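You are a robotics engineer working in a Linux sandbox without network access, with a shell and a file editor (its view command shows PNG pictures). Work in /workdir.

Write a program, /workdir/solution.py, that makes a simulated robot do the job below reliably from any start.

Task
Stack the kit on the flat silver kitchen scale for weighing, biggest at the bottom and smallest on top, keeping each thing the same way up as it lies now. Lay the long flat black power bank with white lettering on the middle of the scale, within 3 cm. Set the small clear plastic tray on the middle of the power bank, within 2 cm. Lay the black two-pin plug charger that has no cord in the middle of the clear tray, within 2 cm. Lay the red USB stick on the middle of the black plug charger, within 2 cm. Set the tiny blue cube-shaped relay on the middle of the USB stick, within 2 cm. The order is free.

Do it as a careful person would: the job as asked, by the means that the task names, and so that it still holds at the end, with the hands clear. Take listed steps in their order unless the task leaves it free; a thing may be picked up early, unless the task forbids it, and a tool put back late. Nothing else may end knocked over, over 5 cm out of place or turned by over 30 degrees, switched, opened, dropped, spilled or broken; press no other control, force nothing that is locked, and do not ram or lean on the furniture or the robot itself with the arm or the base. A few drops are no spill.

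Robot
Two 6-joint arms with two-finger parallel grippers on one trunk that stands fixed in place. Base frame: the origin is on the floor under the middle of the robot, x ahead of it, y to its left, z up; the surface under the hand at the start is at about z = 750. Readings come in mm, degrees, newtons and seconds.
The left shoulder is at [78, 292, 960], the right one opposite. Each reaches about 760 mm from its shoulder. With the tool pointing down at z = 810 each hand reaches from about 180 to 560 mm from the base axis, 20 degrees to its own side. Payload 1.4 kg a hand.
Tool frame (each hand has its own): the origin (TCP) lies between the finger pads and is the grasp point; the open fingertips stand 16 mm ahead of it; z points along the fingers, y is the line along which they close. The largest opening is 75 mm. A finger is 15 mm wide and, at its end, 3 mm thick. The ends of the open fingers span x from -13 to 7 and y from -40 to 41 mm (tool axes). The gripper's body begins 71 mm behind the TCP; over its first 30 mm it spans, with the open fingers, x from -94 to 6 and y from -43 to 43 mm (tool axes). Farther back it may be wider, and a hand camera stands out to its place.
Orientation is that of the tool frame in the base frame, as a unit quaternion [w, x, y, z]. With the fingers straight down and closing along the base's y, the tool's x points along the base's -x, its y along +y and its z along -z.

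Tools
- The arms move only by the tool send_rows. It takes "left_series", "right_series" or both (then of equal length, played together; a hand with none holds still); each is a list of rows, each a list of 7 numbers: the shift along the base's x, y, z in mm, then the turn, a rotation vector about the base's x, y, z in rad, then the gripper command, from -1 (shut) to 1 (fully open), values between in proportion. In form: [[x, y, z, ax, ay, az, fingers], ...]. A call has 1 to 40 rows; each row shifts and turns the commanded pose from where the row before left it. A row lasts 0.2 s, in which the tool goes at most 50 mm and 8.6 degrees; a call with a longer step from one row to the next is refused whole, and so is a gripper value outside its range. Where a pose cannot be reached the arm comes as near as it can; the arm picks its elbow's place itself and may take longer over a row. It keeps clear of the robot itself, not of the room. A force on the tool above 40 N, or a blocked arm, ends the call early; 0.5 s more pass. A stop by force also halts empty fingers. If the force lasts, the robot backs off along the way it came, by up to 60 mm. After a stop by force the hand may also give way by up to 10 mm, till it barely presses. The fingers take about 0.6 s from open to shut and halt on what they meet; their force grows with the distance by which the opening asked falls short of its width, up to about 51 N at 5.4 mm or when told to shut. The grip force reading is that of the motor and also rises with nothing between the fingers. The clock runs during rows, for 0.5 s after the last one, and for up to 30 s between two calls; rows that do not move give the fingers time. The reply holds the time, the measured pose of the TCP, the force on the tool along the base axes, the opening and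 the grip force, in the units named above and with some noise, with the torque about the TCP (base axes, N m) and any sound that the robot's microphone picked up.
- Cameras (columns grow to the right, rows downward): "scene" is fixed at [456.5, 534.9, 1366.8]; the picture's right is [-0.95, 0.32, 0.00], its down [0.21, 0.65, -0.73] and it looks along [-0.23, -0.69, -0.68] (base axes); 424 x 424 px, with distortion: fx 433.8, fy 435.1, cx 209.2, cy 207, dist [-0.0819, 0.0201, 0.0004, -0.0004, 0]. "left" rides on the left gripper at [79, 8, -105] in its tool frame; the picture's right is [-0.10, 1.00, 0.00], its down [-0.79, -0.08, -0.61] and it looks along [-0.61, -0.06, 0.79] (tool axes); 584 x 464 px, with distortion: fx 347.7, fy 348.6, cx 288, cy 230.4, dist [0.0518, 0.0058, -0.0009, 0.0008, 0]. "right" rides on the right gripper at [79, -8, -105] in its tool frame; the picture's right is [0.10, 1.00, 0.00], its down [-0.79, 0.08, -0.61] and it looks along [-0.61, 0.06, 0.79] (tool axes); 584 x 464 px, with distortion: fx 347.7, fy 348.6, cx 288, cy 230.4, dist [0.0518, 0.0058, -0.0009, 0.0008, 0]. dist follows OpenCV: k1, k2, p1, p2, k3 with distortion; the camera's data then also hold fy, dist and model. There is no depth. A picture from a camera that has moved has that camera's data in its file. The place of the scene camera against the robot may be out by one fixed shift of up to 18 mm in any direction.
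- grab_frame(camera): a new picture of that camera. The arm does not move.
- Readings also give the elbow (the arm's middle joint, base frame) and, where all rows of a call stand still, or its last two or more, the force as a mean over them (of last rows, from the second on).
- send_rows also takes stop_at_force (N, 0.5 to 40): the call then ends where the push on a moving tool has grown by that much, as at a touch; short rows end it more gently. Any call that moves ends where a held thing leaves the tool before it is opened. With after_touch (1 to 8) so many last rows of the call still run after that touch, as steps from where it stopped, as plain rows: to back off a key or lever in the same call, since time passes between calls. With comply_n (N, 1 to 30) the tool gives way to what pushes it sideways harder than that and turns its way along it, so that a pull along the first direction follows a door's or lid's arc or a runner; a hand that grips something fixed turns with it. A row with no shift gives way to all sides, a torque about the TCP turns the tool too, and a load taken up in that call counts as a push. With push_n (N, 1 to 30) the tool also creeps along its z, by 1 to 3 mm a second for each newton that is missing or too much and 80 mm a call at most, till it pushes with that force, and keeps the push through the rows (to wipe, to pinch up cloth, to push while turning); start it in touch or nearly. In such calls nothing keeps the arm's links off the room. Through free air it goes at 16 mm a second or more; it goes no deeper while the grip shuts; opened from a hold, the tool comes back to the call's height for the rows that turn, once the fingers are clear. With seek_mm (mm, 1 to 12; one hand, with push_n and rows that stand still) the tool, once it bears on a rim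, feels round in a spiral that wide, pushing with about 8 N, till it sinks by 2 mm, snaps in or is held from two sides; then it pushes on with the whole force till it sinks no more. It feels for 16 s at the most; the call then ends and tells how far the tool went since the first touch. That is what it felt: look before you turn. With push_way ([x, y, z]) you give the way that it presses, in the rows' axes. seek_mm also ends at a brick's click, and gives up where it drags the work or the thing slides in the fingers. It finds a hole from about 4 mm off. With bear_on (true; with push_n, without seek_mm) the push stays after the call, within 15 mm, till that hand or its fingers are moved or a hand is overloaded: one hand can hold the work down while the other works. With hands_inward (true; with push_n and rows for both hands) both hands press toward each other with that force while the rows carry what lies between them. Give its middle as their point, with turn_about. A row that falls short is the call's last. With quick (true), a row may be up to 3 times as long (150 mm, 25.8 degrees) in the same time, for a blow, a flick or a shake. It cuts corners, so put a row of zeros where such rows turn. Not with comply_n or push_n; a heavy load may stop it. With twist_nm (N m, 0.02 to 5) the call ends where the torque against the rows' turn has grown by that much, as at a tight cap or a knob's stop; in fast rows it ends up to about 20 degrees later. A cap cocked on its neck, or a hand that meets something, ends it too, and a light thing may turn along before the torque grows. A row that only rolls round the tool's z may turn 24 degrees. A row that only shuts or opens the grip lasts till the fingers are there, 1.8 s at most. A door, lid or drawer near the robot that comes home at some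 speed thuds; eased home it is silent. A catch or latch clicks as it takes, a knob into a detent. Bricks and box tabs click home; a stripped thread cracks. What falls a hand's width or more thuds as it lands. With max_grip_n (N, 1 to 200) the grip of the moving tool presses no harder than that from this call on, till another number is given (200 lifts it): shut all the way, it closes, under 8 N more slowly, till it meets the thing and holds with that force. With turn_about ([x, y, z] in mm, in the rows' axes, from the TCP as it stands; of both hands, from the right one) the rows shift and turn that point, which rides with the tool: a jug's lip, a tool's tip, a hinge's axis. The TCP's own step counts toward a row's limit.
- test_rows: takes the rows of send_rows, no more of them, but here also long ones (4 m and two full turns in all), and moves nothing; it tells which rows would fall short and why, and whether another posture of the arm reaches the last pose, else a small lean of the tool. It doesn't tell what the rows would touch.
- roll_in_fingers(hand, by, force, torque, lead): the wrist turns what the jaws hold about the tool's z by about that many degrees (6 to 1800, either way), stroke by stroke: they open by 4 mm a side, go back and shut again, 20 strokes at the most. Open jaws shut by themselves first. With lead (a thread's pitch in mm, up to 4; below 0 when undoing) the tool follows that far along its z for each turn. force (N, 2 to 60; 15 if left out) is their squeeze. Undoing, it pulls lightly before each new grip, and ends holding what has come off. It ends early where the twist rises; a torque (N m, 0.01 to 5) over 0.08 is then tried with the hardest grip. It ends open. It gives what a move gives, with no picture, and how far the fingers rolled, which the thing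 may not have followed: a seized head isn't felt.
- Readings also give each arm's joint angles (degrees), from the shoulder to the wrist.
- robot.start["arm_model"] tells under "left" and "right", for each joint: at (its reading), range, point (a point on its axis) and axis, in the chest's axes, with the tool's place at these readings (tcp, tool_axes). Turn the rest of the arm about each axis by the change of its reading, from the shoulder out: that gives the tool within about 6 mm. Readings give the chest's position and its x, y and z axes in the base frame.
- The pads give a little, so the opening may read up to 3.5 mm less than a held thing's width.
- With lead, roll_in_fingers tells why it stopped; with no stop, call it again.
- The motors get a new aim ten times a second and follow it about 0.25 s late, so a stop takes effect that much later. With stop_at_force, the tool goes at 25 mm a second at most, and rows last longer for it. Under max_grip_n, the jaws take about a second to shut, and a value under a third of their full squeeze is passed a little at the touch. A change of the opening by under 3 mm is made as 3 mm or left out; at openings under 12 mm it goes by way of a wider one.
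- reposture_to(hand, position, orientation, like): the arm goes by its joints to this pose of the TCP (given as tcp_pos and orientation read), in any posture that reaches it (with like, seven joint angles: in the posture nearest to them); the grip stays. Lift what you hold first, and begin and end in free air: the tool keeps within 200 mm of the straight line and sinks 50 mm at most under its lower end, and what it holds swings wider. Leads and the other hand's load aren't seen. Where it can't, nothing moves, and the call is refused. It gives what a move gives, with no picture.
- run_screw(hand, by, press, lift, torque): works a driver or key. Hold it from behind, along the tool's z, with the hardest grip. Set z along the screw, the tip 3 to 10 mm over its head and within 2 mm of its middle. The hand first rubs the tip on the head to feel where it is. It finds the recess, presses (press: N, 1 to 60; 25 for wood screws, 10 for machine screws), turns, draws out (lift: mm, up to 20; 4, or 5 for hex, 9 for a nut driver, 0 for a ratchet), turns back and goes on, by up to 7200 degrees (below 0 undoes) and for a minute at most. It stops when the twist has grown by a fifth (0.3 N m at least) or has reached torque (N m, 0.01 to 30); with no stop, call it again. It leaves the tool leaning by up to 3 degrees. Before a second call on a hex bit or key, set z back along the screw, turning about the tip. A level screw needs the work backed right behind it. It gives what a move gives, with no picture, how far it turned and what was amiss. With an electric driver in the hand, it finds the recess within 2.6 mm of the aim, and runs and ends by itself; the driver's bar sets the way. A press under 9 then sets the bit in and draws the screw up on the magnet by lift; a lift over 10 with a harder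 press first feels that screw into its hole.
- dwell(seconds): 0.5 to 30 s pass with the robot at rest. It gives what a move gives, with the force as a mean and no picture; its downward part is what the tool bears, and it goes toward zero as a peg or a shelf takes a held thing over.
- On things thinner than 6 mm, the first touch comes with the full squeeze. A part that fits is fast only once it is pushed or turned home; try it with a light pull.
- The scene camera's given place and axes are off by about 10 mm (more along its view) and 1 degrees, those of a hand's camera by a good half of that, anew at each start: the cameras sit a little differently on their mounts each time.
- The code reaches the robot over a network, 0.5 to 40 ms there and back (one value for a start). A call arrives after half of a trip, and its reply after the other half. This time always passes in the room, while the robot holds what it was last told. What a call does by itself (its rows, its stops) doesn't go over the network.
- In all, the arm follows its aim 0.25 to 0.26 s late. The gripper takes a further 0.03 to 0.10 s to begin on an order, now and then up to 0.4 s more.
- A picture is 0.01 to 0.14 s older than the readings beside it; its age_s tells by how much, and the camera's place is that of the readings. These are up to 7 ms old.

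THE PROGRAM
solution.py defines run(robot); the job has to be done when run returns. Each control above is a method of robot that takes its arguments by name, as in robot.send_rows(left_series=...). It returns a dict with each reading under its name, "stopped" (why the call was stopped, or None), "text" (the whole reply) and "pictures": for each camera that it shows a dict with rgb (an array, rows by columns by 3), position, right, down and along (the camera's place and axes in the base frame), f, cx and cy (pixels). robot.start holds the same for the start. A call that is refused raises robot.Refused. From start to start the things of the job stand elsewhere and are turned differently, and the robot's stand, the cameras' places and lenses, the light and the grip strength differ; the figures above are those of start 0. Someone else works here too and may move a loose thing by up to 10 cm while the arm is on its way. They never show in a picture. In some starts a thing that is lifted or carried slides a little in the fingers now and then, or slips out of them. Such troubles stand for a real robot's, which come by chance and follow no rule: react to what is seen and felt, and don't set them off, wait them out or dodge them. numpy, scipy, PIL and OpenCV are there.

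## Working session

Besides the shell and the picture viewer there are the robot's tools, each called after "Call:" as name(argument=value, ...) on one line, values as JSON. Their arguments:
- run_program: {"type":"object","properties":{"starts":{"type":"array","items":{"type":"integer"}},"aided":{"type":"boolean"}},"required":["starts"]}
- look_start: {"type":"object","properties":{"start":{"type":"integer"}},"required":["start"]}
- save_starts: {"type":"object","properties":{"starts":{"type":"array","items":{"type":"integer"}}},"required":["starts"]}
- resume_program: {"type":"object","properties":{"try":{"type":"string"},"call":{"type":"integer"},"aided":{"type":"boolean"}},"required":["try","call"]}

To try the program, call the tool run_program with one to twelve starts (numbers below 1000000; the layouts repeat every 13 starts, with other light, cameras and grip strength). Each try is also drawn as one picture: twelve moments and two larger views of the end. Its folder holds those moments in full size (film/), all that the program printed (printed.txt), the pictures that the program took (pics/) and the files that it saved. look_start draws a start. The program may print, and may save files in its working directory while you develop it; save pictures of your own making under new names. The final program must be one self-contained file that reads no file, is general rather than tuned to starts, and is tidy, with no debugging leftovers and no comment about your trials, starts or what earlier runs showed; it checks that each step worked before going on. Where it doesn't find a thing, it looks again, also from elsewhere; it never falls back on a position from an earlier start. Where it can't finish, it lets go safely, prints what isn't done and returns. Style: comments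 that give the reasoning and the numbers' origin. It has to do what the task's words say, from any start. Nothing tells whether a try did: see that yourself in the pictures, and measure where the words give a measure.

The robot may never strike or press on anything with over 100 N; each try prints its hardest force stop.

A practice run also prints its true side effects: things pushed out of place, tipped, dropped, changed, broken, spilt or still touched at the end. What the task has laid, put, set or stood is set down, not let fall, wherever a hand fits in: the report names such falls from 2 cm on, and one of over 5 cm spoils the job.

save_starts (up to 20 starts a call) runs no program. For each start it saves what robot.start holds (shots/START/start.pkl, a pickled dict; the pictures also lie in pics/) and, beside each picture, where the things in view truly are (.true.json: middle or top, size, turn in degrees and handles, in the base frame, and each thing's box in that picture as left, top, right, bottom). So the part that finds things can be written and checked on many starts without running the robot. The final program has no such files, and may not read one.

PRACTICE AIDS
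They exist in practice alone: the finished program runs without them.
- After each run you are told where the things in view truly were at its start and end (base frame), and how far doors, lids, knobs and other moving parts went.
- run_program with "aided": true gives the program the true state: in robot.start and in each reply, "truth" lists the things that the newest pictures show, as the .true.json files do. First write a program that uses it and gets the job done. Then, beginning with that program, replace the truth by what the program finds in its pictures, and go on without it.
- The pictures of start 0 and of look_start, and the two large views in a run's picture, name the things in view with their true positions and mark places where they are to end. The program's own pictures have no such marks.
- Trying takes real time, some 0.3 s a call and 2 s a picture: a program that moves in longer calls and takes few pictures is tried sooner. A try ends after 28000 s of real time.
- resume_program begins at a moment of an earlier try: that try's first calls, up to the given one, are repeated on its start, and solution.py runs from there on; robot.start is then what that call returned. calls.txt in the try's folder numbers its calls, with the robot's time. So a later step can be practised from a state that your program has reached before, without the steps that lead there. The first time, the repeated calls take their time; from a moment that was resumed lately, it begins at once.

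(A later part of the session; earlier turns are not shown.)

```bash
cd /workdir; ls src dev runs; wc -l solution.py; tail -5 solution.py
```

```text
dev:
base_probe.py
cal.pkl
cal2.pkl
camerr.py
common.py
efit.py
finger.pkl
kin.py
logwrap.py
montage.py
overview.py
shape_p.pkl
shapes_dev.py
sm.py
survey_probe.py
t1.py
t10.py
t2.py
t3.py
t4.py
t5.py
t6.py
t7.py
t8.py
t9.py

runs:
002_start0
003_start0
003_start1
003_start8
003_start9
004_start1

src:
00_head.py
10_kin.py
50_arm.py
237 solution.py
    _LOG = L = _Log(robot); t = _time.process_time()
    try: _run(L)
    finally:
        _pickle.dump(L.log, open('log.pkl', 'wb'))
        _pickle.dump(globals().get('_NOTES'), open('notes.pkl', 'wb'))
```

Call:
run_program(starts=[15,17,19,20,21,22,23,24,25,26,29,31], aided=true)

```text
start 15: the program ran to its end; ended at 42 s after 23 calls; force stops 0; side effects: none; picture: runs/006_start15/film.png
truly, at the start (base frame, mm): power bank middle [529.0, 56.0, 758.0], turned -90.0 degrees; kitchen scale middle [447.0, -156.0, 759.0], turned -41.0 degrees; small clear tray middle [488.0, 214.0, 762.0], turned -90.0 degrees; plug charger middle [371.0, 106.0, 762.0], turned -90.0 degrees; usb stick middle [403.0, 270.0, 754.0], turned -90.0 degrees; relay middle [427.0, 424.0, 758.0], turned -88.0 degrees; kitchen scale tare button middle [433.0, -257.0, 769.0], slid to -0.0 (shut 0.0, open 2.0); wide clear box lid middle [475.0, 581.0, 928.0], turned -89.0 degrees; wide clear box middle [475.0, 581.0, 850.0], turned -89.0 degrees; circuit board middle [655.0, -445.0, 762.0], turned -86.0 degrees; keypad double zero key middle [644.0, 352.0, 770.0], slid to -0.0 (shut 0.0, open 3.0); keypad dot key middle [644.0, 371.0, 770.0], slid to -0.0 (shut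 0.0, open 3.0); keypad zero key middle [644.0, 400.0, 770.0], slid to -0.0 (shut 0.0, open 3.0); forward arrow key middle [643.0, 433.0, 770.0], slid to -0.0 (shut 0.0, open 3.0); keypad ok key middle [663.0, 353.0, 770.0], slid to -0.0 (shut 0.0, open 3.0); down arrow key middle [643.0, 452.0, 770.0], slid to -0.0 (shut 0.0, open 3.0)
truly, at the end (base frame, mm): power bank middle [529.0, 56.0, 758.0], turned -90.0 degrees; kitchen scale middle [447.0, -156.0, 759.0], turned -41.0 degrees; small clear tray middle [488.0, 214.0, 762.0], turned -90.0 degrees; plug charger middle [371.0, 106.0, 762.0], turned -90.0 degrees; usb stick middle [403.0, 270.0, 754.0], turned -90.0 degrees; relay middle [427.0, 424.0, 758.0], turned -88.0 degrees; wide clear box lid middle [475.0, 581.0, 928.0], turned -89.0 degrees; kitchen scale tare button middle [433.0, -257.0, 769.0], slid to -0.0 (shut 0.0, open 2.0); wide clear box middle [475.0, 581.0, 850.0], turned -89.0 degrees
truly, parts that move: kitchen scale tare button slides from 0 (shut) to 2 (open) mm: -0 at the start, -0 to -0 on the way, -0 at the end; keypad double zero key slides from 0 (shut) to 3 (open) mm: -0 at the start, -0 to -0 on the way, -0 at the end; keypad dot key slides from 0 (shut) to 3 (open) mm: -0 at the start, -0 to -0 on the way, -0 at the end; keypad zero key slides from 0 (shut) to 3 (open) mm: -0 at the start, -0 to -0 on the way, -0 at the end; forward arrow key slides from 0 (shut) to 3 (open) mm: -0 at the start, -0 to -0 on the way, -0 at the end; keypad ok key slides from 0 (shut) to 3 (open) mm: -0 at the start, -0 to -0 on the way, -0 at the end; down arrow key slides from 0 (shut) to 3 (open) mm: -0 at the start, -0 to -0 on the way, -0 at the end; charger switch turns from 0 (shut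) to 40 (open) degrees: -0 at the start, -0 to -0 on the way, -0 at the end

start 17: the program ran to its end; ended at 41 s after 23 calls; force stops 0; side effects: none; picture: runs/006_start17/film.png
truly, at the start (base frame, mm): power bank middle [407.0, -112.0, 758.0], turned -90.0 degrees; kitchen scale middle [398.0, -256.0, 759.0], turned 97.0 degrees; small clear tray middle [441.0, 145.0, 762.0], turned -90.0 degrees; plug charger middle [300.0, 112.0, 762.0], turned -90.0 degrees; usb stick middle [420.0, 314.0, 754.0], turned -90.0 degrees; relay middle [432.0, 367.0, 758.0], turned -159.0 degrees; wide clear box lid middle [425.0, 531.0, 928.0], turned -89.0 degrees; wide clear box middle [425.0, 531.0, 850.0], turned -89.0 degrees; keypad double zero key middle [594.0, 302.0, 770.0], slid to -0.0 (shut 0.0, open 3.0); keypad dot key middle [594.0, 321.0, 770.0], slid to -0.0 (shut 0.0, open 3.0); keypad zero key middle [594.0, 350.0, 770.0], slid to -0.0 (shut 0.0, open 3.0); pliers middle [600.0, 175.0, 758.0], turned -76.0 degrees; kitchen scale tare button middle [477.0, -191.0, 769.0], slid to -0.0 (shut 0.0, open 2.0); keypad ok key middle [613.0, 303.0, 770.0], slid to -0.0 (shut 0.0, open 3.0); forward arrow key middle [593.0, 383.0, 770.0], slid to -0.0 (shut 0.0, open 3.0); keypad three key middle [613.0, 322.0, 770.0], slid to -0.0 (shut 0.0, open 3.0)
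truly, at the end (base frame, mm): power bank middle [407.0, -112.0, 758.0], turned -90.0 degrees; kitchen scale middle [398.0, -256.0, 759.0], turned 97.0 degrees; small clear tray middle [441.0, 145.0, 762.0], turned -90.0 degrees; plug charger middle [300.0, 112.0, 762.0], turned -90.0 degrees; usb stick middle [420.0, 314.0, 754.0], turned -90.0 degrees; relay middle [432.0, 367.0, 758.0], turned -159.0 degrees; wide clear box lid middle [425.0, 531.0, 928.0], turned -89.0 degrees; wide clear box middle [425.0, 531.0, 850.0], turned -89.0 degrees; kitchen scale tare button middle [477.0, -191.0, 769.0], slid to -0.0 (shut 0.0, open 2.0)
truly, parts that move: keypad double zero key slides from 0 (shut) to 3 (open) mm: -0 at the start, -0 to -0 on the way, -0 at the end; keypad dot key slides from 0 (shut) to 3 (open) mm: -0 at the start, -0 to -0 on the way, -0 at the end; keypad zero key slides from 0 (shut) to 3 (open) mm: -0 at the start, -0 to -0 on the way, -0 at the end; kitchen scale tare button slides from 0 (shut) to 2 (open) mm: -0 at the start, -0 to -0 on the way, -0 at the end; keypad ok key slides from 0 (shut) to 3 (open) mm: -0 at the start, -0 to -0 on the way, -0 at the end; forward arrow key slides from 0 (shut) to 3 (open) mm: -0 at the start, -0 to -0 on the way, -0 at the end; keypad three key slides from 0 (shut) to 3 (open) mm: -0 at the start, -0 to -0 on the way, -0 at the end; charger switch turns from 0 (shut) to 40 (open) degrees: -0 at the start, -0 to -0 on the way, -0 at the end

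start 19: the program ran to its end; ended at 44 s after 23 calls; force stops 0; side effects: none; picture: runs/006_start19/film.png
truly, at the start (base frame, mm): power bank middle [517.0, 69.0, 758.0], turned -90.0 degrees; kitchen scale middle [451.0, -206.0, 759.0], turned 7.0 degrees; small clear tray middle [557.0, 197.0, 762.0], turned -90.0 degrees; plug charger middle [396.0, 90.0, 762.0], turned -90.0 degrees; usb stick middle [454.0, 345.0, 754.0], turned -90.0 degrees; relay middle [629.0, 247.0, 758.0], turned 58.0 degrees; wide clear box lid middle [525.0, 531.0, 928.0], turned -89.0 degrees; wide clear box middle [525.0, 531.0, 850.0], turned -89.0 degrees; kitchen scale tare button middle [516.0, -285.0, 769.0], slid to -0.0 (shut 0.0, open 2.0); keypad dot key middle [694.0, 321.0, 770.0], slid to -0.0 (shut 0.0, open 3.0); keypad double zero key middle [694.0, 302.0, 770.0], slid to -0.0 (shut 0.0, open 3.0); keypad zero key middle [694.0, 350.0, 770.0], slid to -0.0 (shut 0.0, open 3.0); forward arrow key middle [693.0, 383.0, 770.0], slid to -0.0 (shut 0.0, open 3.0); down arrow key middle [693.0, 402.0, 770.0], slid to -0.0 (shut 0.0, open 3.0); back arrow key middle [692.0, 421.0, 770.0], slid to -0.0 (shut 0.0, open 3.0); keypad three key middle [713.0, 321.0, 770.0], slid to -0.0 (shut 0.0, open 3.0)
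truly, at the end (base frame, mm): power bank middle [517.0, 69.0, 758.0], turned -90.0 degrees; kitchen scale middle [451.0, -206.0, 759.0], turned 7.0 degrees; small clear tray middle [557.0, 197.0, 762.0], turned -90.0 degrees; plug charger middle [396.0, 90.0, 762.0], turned -90.0 degrees; usb stick middle [454.0, 345.0, 754.0], turned -90.0 degrees; relay middle [629.0, 247.0, 758.0], turned 58.0 degrees; wide clear box lid middle [525.0, 531.0, 928.0], turned -89.0 degrees; kitchen scale tare button middle [516.0, -285.0, 769.0], slid to -0.0 (shut 0.0, open 2.0); wide clear box middle [525.0, 531.0, 850.0], turned -89.0 degrees
truly, parts that move: kitchen scale tare button slides from 0 (shut) to 2 (open) mm: -0 at the start, -0 to -0 on the way, -0 at the end; keypad dot key slides from 0 (shut) to 3 (open) mm: -0 at the start, -0 to -0 on the way, -0 at the end; keypad double zero key slides from 0 (shut) to 3 (open) mm: -0 at the start, -0 to -0 on the way, -0 at the end; keypad zero key slides from 0 (shut) to 3 (open) mm: -0 at the start, -0 to -0 on the way, -0 at the end; forward arrow key slides from 0 (shut) to 3 (open) mm: -0 at the start, -0 to -0 on the way, -0 at the end; down arrow key slides from 0 (shut) to 3 (open) mm: -0 at the start, -0 to -0 on the way, -0 at the end; back arrow key slides from 0 (shut) to 3 (open) mm: -0 at the start, -0 to -0 on the way, -0 at the end; keypad three key slides from 0 (shut) to 3 (open) mm: -0 at the start, -0 to -0 on the way, -0 at the end

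start 20: the program ran to its end; ended at 43 s after 23 calls; force stops 0; side effects: none; picture: runs/006_start20/film.png
truly, at the start (base frame, mm): power bank middle [379.0, 63.0, 758.0], turned -90.0 degrees; kitchen scale middle [414.0, -127.0, 759.0], turned 108.0 degrees; small clear tray middle [477.0, 183.0, 762.0], turned -90.0 degrees; plug charger middle [355.0, 175.0, 762.0], turned -90.0 degrees; usb stick middle [304.0, 256.0, 754.0], turned -90.0 degrees; relay middle [514.0, 378.0, 758.0], turned 24.0 degrees; kitchen scale tare button middle [479.0, -48.0, 769.0], slid to -0.0 (shut 0.0, open 2.0); wide clear box lid middle [425.0, 581.0, 928.0], turned -89.0 degrees; wide clear box middle [425.0, 581.0, 850.0], turned -89.0 degrees; keypad dot key middle [594.0, 371.0, 770.0], slid to -0.0 (shut 0.0, open 3.0); keypad double zero key middle [594.0, 352.0, 770.0], slid to -0.0 (shut 0.0, open 3.0); keypad zero key middle [594.0, 400.0, 770.0], slid to -0.0 (shut 0.0, open 3.0); forward arrow key middle [593.0, 433.0, 770.0], slid to -0.0 (shut 0.0, open 3.0); down arrow key middle [593.0, 452.0, 770.0], slid to -0.0 (shut 0.0, open 3.0); back arrow key middle [592.0, 471.0, 770.0], slid to -0.0 (shut 0.0, open 3.0); keypad three key middle [613.0, 372.0, 770.0], slid to -0.0 (shut 0.0, open 3.0)
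truly, at the end (base frame, mm): power bank middle [379.0, 63.0, 758.0], turned -90.0 degrees; kitchen scale middle [414.0, -127.0, 759.0], turned 108.0 degrees; small clear tray middle [477.0, 183.0, 762.0], turned -90.0 degrees; plug charger middle [355.0, 175.0, 762.0], turned -90.0 degrees; usb stick middle [304.0, 256.0, 754.0], turned -90.0 degrees; relay middle [514.0, 378.0, 758.0], turned 24.0 degrees; wide clear box lid middle [425.0, 581.0, 928.0], turned -89.0 degrees; wide clear box middle [425.0, 581.0, 850.0], turned -89.0 degrees; long light string middle [461.0, 729.0, 964.0]
truly, parts that move: kitchen scale tare button slides from 0 (shut) to 2 (open) mm: -0 at the start, -0 to -0 on the way, -0 at the end; keypad dot key slides from 0 (shut) to 3 (open) mm: -0 at the start, -0 to -0 on the way, -0 at the end; keypad double zero key slides from 0 (shut) to 3 (open) mm: -0 at the start, -0 to -0 on the way, -0 at the end; keypad zero key slides from 0 (shut) to 3 (open) mm: -0 at the start, -0 to -0 on the way, -0 at the end; forward arrow key slides from 0 (shut) to 3 (open) mm: -0 at the start, -0 to -0 on the way, -0 at the end; down arrow key slides from 0 (shut) to 3 (open) mm: -0 at the start, -0 to -0 on the way, -0 at the end; back arrow key slides from 0 (shut) to 3 (open) mm: -0 at the start, -0 to -0 on the way, -0 at the end; keypad three key slides from 0 (shut) to 3 (open) mm: -0 at the start, -0 to -0 on the way, -0 at the end

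start 21: the program ran to its end; ended at 38 s after 21 calls; force stops 0; side effects: none; picture: runs/006_start21/film.png
truly, at the start (base frame, mm): power bank middle [380.0, -40.0, 758.0], turned -90.0 degrees; kitchen scale middle [380.0, -220.0, 759.0], turned -90.0 degrees; small clear tray middle [440.0, 100.0, 762.0], turned -90.0 degrees; plug charger middle [320.0, 80.0, 762.0], turned -90.0 degrees; usb stick middle [300.0, 190.0, 754.0], turned -90.0 degrees; relay middle [410.0, 210.0, 758.0], turned -90.0 degrees; kitchen scale tare button middle [294.0, -275.0, 769.0], slid to -0.0 (shut 0.0, open 2.0); wide clear box lid middle [375.0, 481.0, 928.0], turned -89.0 degrees; keypad double zero key middle [544.0, 252.0, 770.0], slid to -0.0 (shut 0.0, open 3.0); wide clear box middle [375.0, 481.0, 850.0], turned -89.0 degrees; keypad dot key middle [544.0, 271.0, 770.0], slid to -0.0 (shut 0.0, open 3.0); pliers middle [550.0, 125.0, 758.0], turned -76.0 degrees; keypad zero key middle [544.0, 300.0, 770.0], slid to -0.0 (shut 0.0, open 3.0); keypad ok key middle [563.0, 253.0, 770.0], slid to -0.0 (shut 0.0, open 3.0); keypad three key middle [563.0, 272.0, 770.0], slid to -0.0 (shut 0.0, open 3.0); keypad two key middle [563.0, 291.0, 770.0], slid to -0.0 (shut 0.0, open 3.0)
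truly, at the end (base frame, mm): power bank middle [380.0, -40.0, 758.0], turned -90.0 degrees; kitchen scale middle [380.0, -220.0, 759.0], turned -90.0 degrees; small clear tray middle [440.0, 100.0, 762.0], turned -90.0 degrees; plug charger middle [320.0, 80.0, 762.0], turned -90.0 degrees; usb stick middle [300.0, 190.0, 754.0], turned -90.0 degrees; relay middle [410.0, 210.0, 758.0], turned -90.0 degrees; wide clear box lid middle [375.0, 481.0, 928.0], turned -89.0 degrees; kitchen scale tare button middle [294.0, -275.0, 769.0], slid to -0.0 (shut 0.0, open 2.0); wide clear box middle [375.0, 481.0, 850.0], turned -89.0 degrees; down arrow key middle [543.0, 352.0, 770.0], slid to -0.0 (shut 0.0, open 3.0); forward arrow key middle [543.0, 333.0, 770.0], slid to -0.0 (shut 0.0, open 3.0); back arrow key middle [542.0, 371.0, 770.0], slid to -0.0 (shut 0.0, open 3.0); second ctrl key middle [542.0, 397.0, 770.0], slid to -0.0 (shut 0.0, open 3.0); keypad zero key middle [544.0, 300.0, 770.0], slid to -0.0 (shut 0.0, open 3.0); menu key middle [541.0, 421.0, 770.0], slid to -0.0 (shut 0.0, open 3.0); keypad dot key middle [544.0, 271.0, 770.0], slid to -0.0 (shut 0.0, open 3.0)
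truly, parts that move: kitchen scale tare button slides from 0 (shut) to 2 (open) mm: -0 at the start, -0 to -0 on the way, -0 at the end; keypad double zero key slides from 0 (shut) to 3 (open) mm: -0 at the start, -0 to -0 on the way, -0 at the end; keypad dot key slides from 0 (shut) to 3 (open) mm: -0 at the start, -0 to -0 on the way, -0 at the end; keypad zero key slides from 0 (shut) to 3 (open) mm: -0 at the start, -0 to -0 on the way, -0 at the end; keypad ok key slides from 0 (shut) to 3 (open) mm: -0 at the start, -0 to -0 on the way, -0 at the end; keypad three key slides from 0 (shut) to 3 (open) mm: -0 at the start, -0 to -0 on the way, -0 at the end; keypad two key slides from 0 (shut) to 3 (open) mm: -0 at the start, -0 to -0 on the way, -0 at the end; charger switch turns from 0 (shut) to 40 (open) degrees: -0 at the start, -0 to -0 on the way, -0 at the end

start 22: the program ran to its end; ended at 42 s after 23 calls; force stops 0; side effects: none; picture: runs/006_start22/film.png
truly, at the start (base frame, mm): power bank middle [430.0, -40.0, 758.0], turned -90.0 degrees; kitchen scale middle [430.0, -220.0, 759.0], turned -90.0 degrees; small clear tray middle [490.0, 100.0, 762.0], turned -90.0 degrees; plug charger middle [370.0, 80.0, 762.0], turned -90.0 degrees; usb stick middle [350.0, 190.0, 754.0], turned -90.0 degrees; relay middle [460.0, 210.0, 758.0], turned -90.0 degrees; kitchen scale tare button middle [344.0, -275.0, 769.0], slid to -0.0 (shut 0.0, open 2.0); wide clear box lid middle [425.0, 481.0, 928.0], turned -89.0 degrees; wide clear box middle [425.0, 481.0, 850.0], turned -89.0 degrees; keypad double zero key middle [594.0, 252.0, 770.0], slid to -0.0 (shut 0.0, open 3.0); keypad dot key middle [594.0, 271.0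, 770.0], slid to -0.0 (shut 0.0, open 3.0); keypad zero key middle [594.0, 300.0, 770.0], slid to -0.0 (shut 0.0, open 3.0); forward arrow key middle [593.0, 333.0, 770.0], slid to -0.0 (shut 0.0, open 3.0); down arrow key middle [593.0, 352.0, 770.0], slid to -0.0 (shut 0.0, open 3.0); keypad ok key middle [613.0, 253.0, 770.0], slid to -0.0 (shut 0.0, open 3.0); keypad three key middle [613.0, 272.0, 770.0], slid to -0.0 (shut 0.0, open 3.0)
truly, at the end (base frame, mm): power bank middle [430.0, -40.0, 758.0], turned -90.0 degrees; kitchen scale middle [430.0, -220.0, 759.0], turned -90.0 degrees; small clear tray middle [490.0, 100.0, 762.0], turned -90.0 degrees; plug charger middle [370.0, 80.0, 762.0], turned -90.0 degrees; usb stick middle [350.0, 190.0, 754.0], turned -90.0 degrees; relay middle [460.0, 210.0, 758.0], turned -90.0 degrees; wide clear box lid middle [425.0, 481.0, 928.0], turned -89.0 degrees; kitchen scale tare button middle [344.0, -275.0, 769.0], slid to -0.0 (shut 0.0, open 2.0); wide clear box middle [425.0, 481.0, 850.0], turned -89.0 degrees; short light string middle [383.0, 719.0, 964.0]; narrow clear box lid middle [420.0, 709.0, 928.0], turned -89.0 degrees
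truly, parts that move: kitchen scale tare button slides from 0 (shut) to 2 (open) mm: -0 at the start, -0 to -0 on the way, -0 at the end; keypad double zero key slides from 0 (shut) to 3 (open) mm: -0 at the start, -0 to -0 on the way, -0 at the end; keypad dot key slides from 0 (shut) to 3 (open) mm: -0 at the start, -0 to -0 on the way, -0 at the end; keypad zero key slides from 0 (shut) to 3 (open) mm: -0 at the start, -0 to -0 on the way, -0 at the end; forward arrow key slides from 0 (shut) to 3 (open) mm: -0 at the start, -0 to -0 on the way, -0 at the end; down arrow key slides from 0 (shut) to 3 (open) mm: -0 at the start, -0 to -0 on the way, -0 at the end; keypad ok key slides from 0 (shut) to 3 (open) mm: -0 at the start, -0 to -0 on the way, -0 at the end; keypad three key slides from 0 (shut) to 3 (open) mm: -0 at the start, -0 to -0 on the way, -0 at the end

start 23: the program ran to its end; ended at 41 s after 23 calls; force stops 0; side effects: none; picture: runs/006_start23/film.png
truly, at the start (base frame, mm): power bank middle [370.0, 25.0, 758.0], turned -90.0 degrees; kitchen scale middle [424.0, -223.0, 759.0], turned 95.0 degrees; small clear tray middle [512.0, 192.0, 762.0], turned -90.0 degrees; plug charger middle [320.0, 239.0, 762.0], turned -90.0 degrees; usb stick middle [293.0, 163.0, 754.0], turned -90.0 degrees; relay middle [426.0, 247.0, 758.0], turned -33.0 degrees; circuit board middle [605.0, -445.0, 762.0], turned -86.0 degrees; steel dish middle [632.0, -320.0, 766.0], turned -90.0 degrees; kitchen scale tare button middle [505.0, -161.0, 769.0], slid to -0.0 (shut 0.0, open 2.0); pliers middle [600.0, 225.0, 758.0], turned -76.0 degrees; wide clear box lid middle [425.0, 581.0, 928.0], turned -89.0 degrees; keypad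 double zero key middle [594.0, 352.0, 770.0], slid to -0.0 (shut 0.0, open 3.0); keypad dot key middle [594.0, 371.0, 770.0], slid to -0.0 (shut 0.0, open 3.0); circuit board middle [715.0, -425.0, 762.0], turned -103.0 degrees; charger switch middle [660.0, -222.0, 774.0], turned to -0.0 degrees (shut 0.0, open 40.0); keypad zero key middle [594.0, 400.0, 770.0], slid to -0.0 (shut 0.0, open 3.0)
truly, at the end (base frame, mm): power bank middle [370.0, 25.0, 758.0], turned -90.0 degrees; kitchen scale middle [424.0, -223.0, 759.0], turned 95.0 degrees; small clear tray middle [512.0, 192.0, 762.0], turned -90.0 degrees; plug charger middle [320.0, 239.0, 762.0], turned -90.0 degrees; usb stick middle [293.0, 163.0, 754.0], turned -90.0 degrees; relay middle [426.0, 247.0, 758.0], turned -33.0 degrees; wide clear box lid middle [425.0, 581.0, 928.0], turned -89.0 degrees; wide clear box middle [425.0, 581.0, 850.0], turned -89.0 degrees
truly, parts that move: kitchen scale tare button slides from 0 (shut) to 2 (open) mm: -0 at the start, -0 to -0 on the way, -0 at the end; keypad double zero key slides from 0 (shut) to 3 (open) mm: -0 at the start, -0 to -0 on the way, -0 at the end; keypad dot key slides from 0 (shut) to 3 (open) mm: -0 at the start, -0 to -0 on the way, -0 at the end; charger switch turns from 0 (shut) to 40 (open) degrees: -0 at the start, -0 to -0 on the way, -0 at the end; keypad zero key slides from 0 (shut) to 3 (open) mm: -0 at the start, -0 to -0 on the way, -0 at the end; keypad three key slides from 0 (shut) to 3 (open) mm: -0 at the start, -0 to -0 on the way, -0 at the end; keypad ok key slides from 0 (shut) to 3 (open) mm: -0 at the start, -0 to -0 on the way, -0 at the end; menu key slides from 0 (shut) to 3 (open) mm: -0 at the start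, -0 to -0 on the way, -0 at the end

start 24: the program ran to its end; ended at 42 s after 23 calls; force stops 0; side effects: none; picture: runs/006_start24/film.png
truly, at the start (base frame, mm): power bank middle [468.0, -4.0, 758.0], turned -90.0 degrees; kitchen scale middle [379.0, -262.0, 759.0], turned 173.0 degrees; small clear tray middle [465.0, 191.0, 762.0], turned -90.0 degrees; plug charger middle [403.0, 101.0, 762.0], turned -90.0 degrees; usb stick middle [293.0, 299.0, 754.0], turned -90.0 degrees; relay middle [373.0, 303.0, 758.0], turned -65.0 degrees; circuit board middle [605.0, -495.0, 762.0], turned -86.0 degrees; wide clear box lid middle [425.0, 531.0, 928.0], turned -89.0 degrees; steel dish middle [632.0, -370.0, 766.0], turned -90.0 degrees; kitchen scale tare button middle [335.0, -170.0, 769.0], slid to -0.0 (shut 0.0, open 2.0); wide clear box middle [425.0, 531.0, 850.0], turned -89.0 degrees; cell charger middle [625.0, -235.0, 764.0], turned -95.0 degrees; charger switch middle [660.0, -272.0, 774.0], turned to -0.0 degrees (shut 0.0, open 40.0); circuit board middle [715.0, -475.0, 762.0], turned -103.0 degrees; solder reel middle [685.0, -575.0, 773.0], turned -90.0 degrees; keypad double zero key middle [594.0, 302.0, 770.0], slid to -0.0 (shut 0.0, open 3.0)
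truly, at the end (base frame, mm): power bank middle [468.0, -4.0, 758.0], turned -90.0 degrees; kitchen scale middle [379.0, -262.0, 759.0], turned 173.0 degrees; small clear tray middle [465.0, 191.0, 762.0], turned -90.0 degrees; plug charger middle [403.0, 101.0, 762.0], turned -90.0 degrees; usb stick middle [293.0, 299.0, 754.0], turned -90.0 degrees; relay middle [373.0, 303.0, 758.0], turned -65.0 degrees; wide clear box lid middle [425.0, 531.0, 928.0], turned -89.0 degrees; wide clear box middle [425.0, 531.0, 850.0], turned -89.0 degrees; kitchen scale tare button middle [335.0, -170.0, 769.0], slid to -0.0 (shut 0.0, open 2.0); short light string middle [383.0, 769.0, 964.0]
truly, parts that move: kitchen scale tare button slides from 0 (shut) to 2 (open) mm: -0 at the start, -0 to -0 on the way, -0 at the end; charger switch turns from 0 (shut) to 40 (open) degrees: -0 at the start, -0 to -0 on the way, -0 at the end; keypad double zero key slides from 0 (shut) to 3 (open) mm: -0 at the start, -0 to -0 on the way, -0 at the end; forward arrow key slides from 0 (shut) to 3 (open) mm: -0 at the start, -0 to -0 on the way, -0 at the end; keypad zero key slides from 0 (shut) to 3 (open) mm: -0 at the start, -0 to -0 on the way, -0 at the end; down arrow key slides from 0 (shut) to 3 (open) mm: -0 at the start, -0 to -0 on the way, -0 at the end; keypad dot key slides from 0 (shut) to 3 (open) mm: -0 at the start, -0 to -0 on the way, -0 at the end; keypad one key slides from 0 (shut) to 3 (open) mm: -0 at the start, -0 to -0 on the way, -0 at the end

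start 25: the program ran to its end; ended at 43 s after 23 calls; force stops 0; side effects: none; picture: runs/006_start25/film.png
truly, at the start (base frame, mm): power bank middle [411.0, -225.0, 758.0], turned -90.0 degrees; kitchen scale middle [406.0, -465.0, 759.0], turned 8.0 degrees; small clear tray middle [428.0, 8.0, 762.0], turned -90.0 degrees; plug charger middle [299.0, -115.0, 762.0], turned -90.0 degrees; usb stick middle [324.0, -39.0, 754.0], turned -90.0 degrees; relay middle [470.0, 166.0, 758.0], turned -6.0 degrees; test button middle [627.0, -289.0, 769.0], slid to -0.0 (shut 0.0, open 3.0); cell tester middle [632.0, -268.0, 764.0], turned -81.0 degrees; rechargeable cell middle [617.0, -177.0, 761.0], turned -106.0 degrees; cell charger middle [625.0, -385.0, 764.0], turned -95.0 degrees; rechargeable cell middle [624.0, -153.0, 761.0], turned -100.0 degrees; cell tray middle [626.0, -139.0, 755.0], turned -101.0 degrees; rechargeable cell middle [625.0, -124.0, 761.0], turned -104.0 degrees; kitchen scale tare button middle [472.0, -543.0, 769.0], slid to -0.0 (shut 0.0, open 2.0); rechargeable cell middle [637.0, -101.0, 761.0], turned -97.0 degrees; wide clear box lid middle [425.0, 381.0, 928.0], turned -89.0 degrees
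truly, at the end (base frame, mm): power bank middle [411.0, -225.0, 758.0], turned -90.0 degrees; kitchen scale middle [406.0, -465.0, 759.0], turned 8.0 degrees; small clear tray middle [428.0, 8.0, 762.0], turned -90.0 degrees; plug charger middle [299.0, -115.0, 762.0], turned -90.0 degrees; usb stick middle [324.0, -39.0, 754.0], turned -90.0 degrees; relay middle [470.0, 166.0, 758.0], turned -6.0 degrees; wide clear box lid middle [425.0, 381.0, 928.0], turned -89.0 degrees; long light string middle [461.0, 529.0, 964.0]; wide clear box middle [425.0, 381.0, 850.0], turned -89.0 degrees; short light string middle [383.0, 619.0, 964.0]; narrow clear box lid middle [420.0, 609.0, 928.0], turned -89.0 degrees; narrow clear box middle [420.0, 609.0, 850.0], turned -89.0 degrees; kitchen scale tare button middle [472.0, -543.0, 769.0], slid to -0.0 (shut 0.0, open 2.0); light string connector middle [417.0, 697.0, 971.0], turned -90.0 degrees
truly, parts that move: test button slides from 0 (shut) to 3 (open) mm: -0 at the start, -0 to -0 on the way, -0 at the end; kitchen scale tare button slides from 0 (shut) to 2 (open) mm: -0 at the start, -0 to -0 on the way, -0 at the end; keypad zero key slides from 0 (shut) to 3 (open) mm: -0 at the start, -0 to -0 on the way, -0 at the end; keypad dot key slides from 0 (shut) to 3 (open) mm: -0 at the start, -0 to -0 on the way, -0 at the end; keypad two key slides from 0 (shut) to 3 (open) mm: -0 at the start, -0 to -0 on the way, -0 at the end; keypad double zero key slides from 0 (shut) to 3 (open) mm: -0 at the start, -0 to -0 on the way, -0 at the end; keypad three key slides from 0 (shut) to 3 (open) mm: -0 at the start, -0 to -0 on the way, -0 at the end; keypad ok key slides from 0 (shut) to 3 (open) mm: -0 at the start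, -0 to -0 on the way, -0 at the end

start 26: the program ran to its end; ended at 40 s after 22 calls; force stops 0; side effects: none; picture: runs/006_start26/film.png
truly, at the start (base frame, mm): power bank middle [430.0, -40.0, 758.0], turned -90.0 degrees; kitchen scale middle [430.0, -220.0, 759.0], turned -90.0 degrees; small clear tray middle [490.0, 100.0, 762.0], turned -90.0 degrees; plug charger middle [370.0, 80.0, 762.0], turned -90.0 degrees; usb stick middle [350.0, 190.0, 754.0], turned -90.0 degrees; relay middle [460.0, 210.0, 758.0], turned -90.0 degrees; kitchen scale tare button middle [344.0, -275.0, 769.0], slid to -0.0 (shut 0.0, open 2.0); circuit board middle [605.0, -545.0, 762.0], turned -86.0 degrees; steel dish middle [632.0, -420.0, 766.0], turned -90.0 degrees; wide clear box lid middle [425.0, 481.0, 928.0], turned -89.0 degrees; cell charger middle [625.0, -285.0, 764.0], turned -95.0 degrees; charger switch middle [660.0, -322.0, 774.0], turned to -0.0 degrees (shut 0.0, open 40.0); wide clear box middle [425.0, 481.0, 850.0], turned -89.0 degrees; circuit board middle [715.0, -525.0, 762.0], turned -103.0 degrees; keypad double zero key middle [594.0, 252.0, 770.0], slid to -0.0 (shut 0.0, open 3.0); pliers middle [600.0, 125.0, 758.0], turned -76.0 degrees
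truly, at the end (base frame, mm): power bank middle [430.0, -40.0, 758.0], turned -90.0 degrees; kitchen scale middle [430.0, -220.0, 759.0], turned -90.0 degrees; small clear tray middle [490.0, 100.0, 762.0], turned -90.0 degrees; plug charger middle [370.0, 80.0, 762.0], turned -90.0 degrees; usb stick middle [350.0, 190.0, 754.0], turned -90.0 degrees; relay middle [460.0, 210.0, 758.0], turned -90.0 degrees; wide clear box lid middle [425.0, 481.0, 928.0], turned -89.0 degrees; kitchen scale tare button middle [344.0, -275.0, 769.0], slid to -0.0 (shut 0.0, open 2.0); wide clear box middle [425.0, 481.0, 850.0], turned -89.0 degrees
truly, parts that move: kitchen scale tare button slides from 0 (shut) to 2 (open) mm: -0 at the start, -0 to -0 on the way, -0 at the end; charger switch turns from 0 (shut) to 40 (open) degrees: -0 at the start, -0 to -0 on the way, -0 at the end; keypad double zero key slides from 0 (shut) to 3 (open) mm: -0 at the start, -0 to -0 on the way, -0 at the end; test button slides from 0 (shut) to 3 (open) mm: -0 at the start, -0 to -0 on the way, -0 at the end; forward arrow key slides from 0 (shut) to 3 (open) mm: -0 at the start, -0 to -0 on the way, -0 at the end; keypad zero key slides from 0 (shut) to 3 (open) mm: -0 at the start, -0 to -0 on the way, -0 at the end; keypad dot key slides from 0 (shut) to 3 (open) mm: -0 at the start, -0 to -0 on the way, -0 at the end; keypad one key slides from 0 (shut) to 3 (open) mm: -0 at the start, -0 to -0 on the way, -0 at the end

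start 29: the program ran to its end; ended at 41 s after 23 calls; force stops 0; side effects: none; picture: runs/006_start29/film.png
truly, at the start (base frame, mm): power bank middle [480.0, 10.0, 758.0], turned -90.0 degrees; kitchen scale middle [480.0, -170.0, 759.0], turned -90.0 degrees; small clear tray middle [540.0, 150.0, 762.0], turned -90.0 degrees; plug charger middle [420.0, 130.0, 762.0], turned -90.0 degrees; usb stick middle [400.0, 240.0, 754.0], turned -90.0 degrees; relay middle [510.0, 260.0, 758.0], turned -90.0 degrees; kitchen scale tare button middle [394.0, -225.0, 769.0], slid to -0.0 (shut 0.0, open 2.0); wide clear box lid middle [475.0, 531.0, 928.0], turned -89.0 degrees; wide clear box middle [474.0, 531.0, 850.0], turned -89.0 degrees; keypad double zero key middle [644.0, 302.0, 770.0], slid to -0.0 (shut 0.0, open 3.0); keypad dot key middle [644.0, 321.0, 770.0], slid to -0.0 (shut 0.0, open 3.0); pliers middle [650.0, 175.0, 758.0], turned -76.0 degrees; keypad zero key middle [643.0, 350.0, 770.0], slid to -0.0 (shut 0.0, open 3.0); forward arrow key middle [643.0, 383.0, 770.0], slid to -0.0 (shut 0.0, open 3.0); keypad ok key middle [663.0, 303.0, 770.0], slid to -0.0 (shut 0.0, open 3.0); circuit board middle [655.0, -495.0, 762.0], turned -86.0 degrees
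truly, at the end (base frame, mm): power bank middle [480.0, 10.0, 758.0], turned -90.0 degrees; kitchen scale middle [480.0, -170.0, 759.0], turned -90.0 degrees; small clear tray middle [540.0, 150.0, 762.0], turned -90.0 degrees; plug charger middle [420.0, 130.0, 762.0], turned -90.0 degrees; usb stick middle [400.0, 240.0, 754.0], turned -90.0 degrees; relay middle [510.0, 260.0, 758.0], turned -90.0 degrees; wide clear box lid middle [475.0, 531.0, 928.0], turned -89.0 degrees; kitchen scale tare button middle [394.0, -225.0, 769.0], slid to -0.0 (shut 0.0, open 2.0); wide clear box middle [474.0, 531.0, 850.0], turned -89.0 degrees
truly, parts that move: kitchen scale tare button slides from 0 (shut) to 2 (open) mm: -0 at the start, -0 to -0 on the way, -0 at the end; keypad double zero key slides from 0 (shut) to 3 (open) mm: -0 at the start, -0 to -0 on the way, -0 at the end; keypad dot key slides from 0 (shut) to 3 (open) mm: -0 at the start, -0 to -0 on the way, -0 at the end; keypad zero key slides from 0 (shut) to 3 (open) mm: -0 at the start, -0 to -0 on the way, -0 at the end; forward arrow key slides from 0 (shut) to 3 (open) mm: -0 at the start, -0 to -0 on the way, -0 at the end; keypad ok key slides from 0 (shut) to 3 (open) mm: -0 at the start, -0 to -0 on the way, -0 at the end; keypad one key slides from 0 (shut) to 3 (open) mm: -0 at the start, -0 to -0 on the way, -0 at the end; keypad two key slides from 0 (shut) to 3 (open) mm: -0 at the start, -0 to -0 on the way, -0 at the end

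start 31: the program ran to its end; ended at 42 s after 23 calls; force stops 0; side effects: none; picture: runs/006_start31/film.png
truly, at the start (base frame, mm): power bank middle [420.0, 21.0, 758.0], turned -90.0 degrees; kitchen scale middle [445.0, -193.0, 759.0], turned 126.0 degrees; small clear tray middle [563.0, 93.0, 762.0], turned -90.0 degrees; plug charger middle [437.0, 204.0, 762.0], turned -90.0 degrees; usb stick middle [352.0, 234.0, 754.0], turned -90.0 degrees; relay middle [540.0, 286.0, 758.0], turned 152.0 degrees; circuit board middle [655.0, -495.0, 762.0], turned -86.0 degrees; wide clear box lid middle [475.0, 531.0, 928.0], turned -89.0 degrees; steel dish middle [682.0, -370.0, 766.0], turned -90.0 degrees; wide clear box middle [475.0, 531.0, 850.0], turned -89.0 degrees; pliers middle [650.0, 175.0, 758.0], turned -76.0 degrees; keypad double zero key middle [644.0, 302.0, 770.0], slid to -0.0 (shut 0.0, open 3.0); keypad dot key middle [644.0, 321.0, 770.0], slid to -0.0 (shut 0.0, open 3.0); keypad zero key middle [644.0, 350.0, 770.0], slid to -0.0 (shut 0.0, open 3.0); kitchen scale tare button middle [483.0, -98.0, 769.0], slid to -0.0 (shut 0.0, open 2.0); keypad ok key middle [663.0, 303.0, 770.0], slid to -0.0 (shut 0.0, open 3.0)
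truly, at the end (base frame, mm): power bank middle [420.0, 21.0, 758.0], turned -90.0 degrees; kitchen scale middle [445.0, -193.0, 759.0], turned 126.0 degrees; small clear tray middle [563.0, 93.0, 762.0], turned -90.0 degrees; plug charger middle [437.0, 204.0, 762.0], turned -90.0 degrees; usb stick middle [352.0, 234.0, 754.0], turned -90.0 degrees; relay middle [540.0, 286.0, 758.0], turned 152.0 degrees; wide clear box lid middle [475.0, 531.0, 928.0], turned -89.0 degrees; wide clear box middle [475.0, 531.0, 850.0], turned -89.0 degrees
truly, parts that move: keypad double zero key slides from 0 (shut) to 3 (open) mm: -0 at the start, -0 to -0 on the way, -0 at the end; keypad dot key slides from 0 (shut) to 3 (open) mm: -0 at the start, -0 to -0 on the way, -0 at the end; keypad zero key slides from 0 (shut) to 3 (open) mm: -0 at the start, -0 to -0 on the way, -0 at the end; kitchen scale tare button slides from 0 (shut) to 2 (open) mm: -0 at the start, -0 to -0 on the way, -0 at the end; keypad ok key slides from 0 (shut) to 3 (open) mm: -0 at the start, -0 to -0 on the way, -0 at the end; charger switch turns from 0 (shut) to 40 (open) degrees: -0 at the start, -0 to -0 on the way, -0 at the end; test button slides from 0 (shut) to 3 (open) mm: -0 at the start, -0 to -0 on the way, -0 at the end; forward arrow key slides from 0 (shut) to 3 (open) mm: -0 at the start, -0 to -0 on the way, -0 at the end
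```

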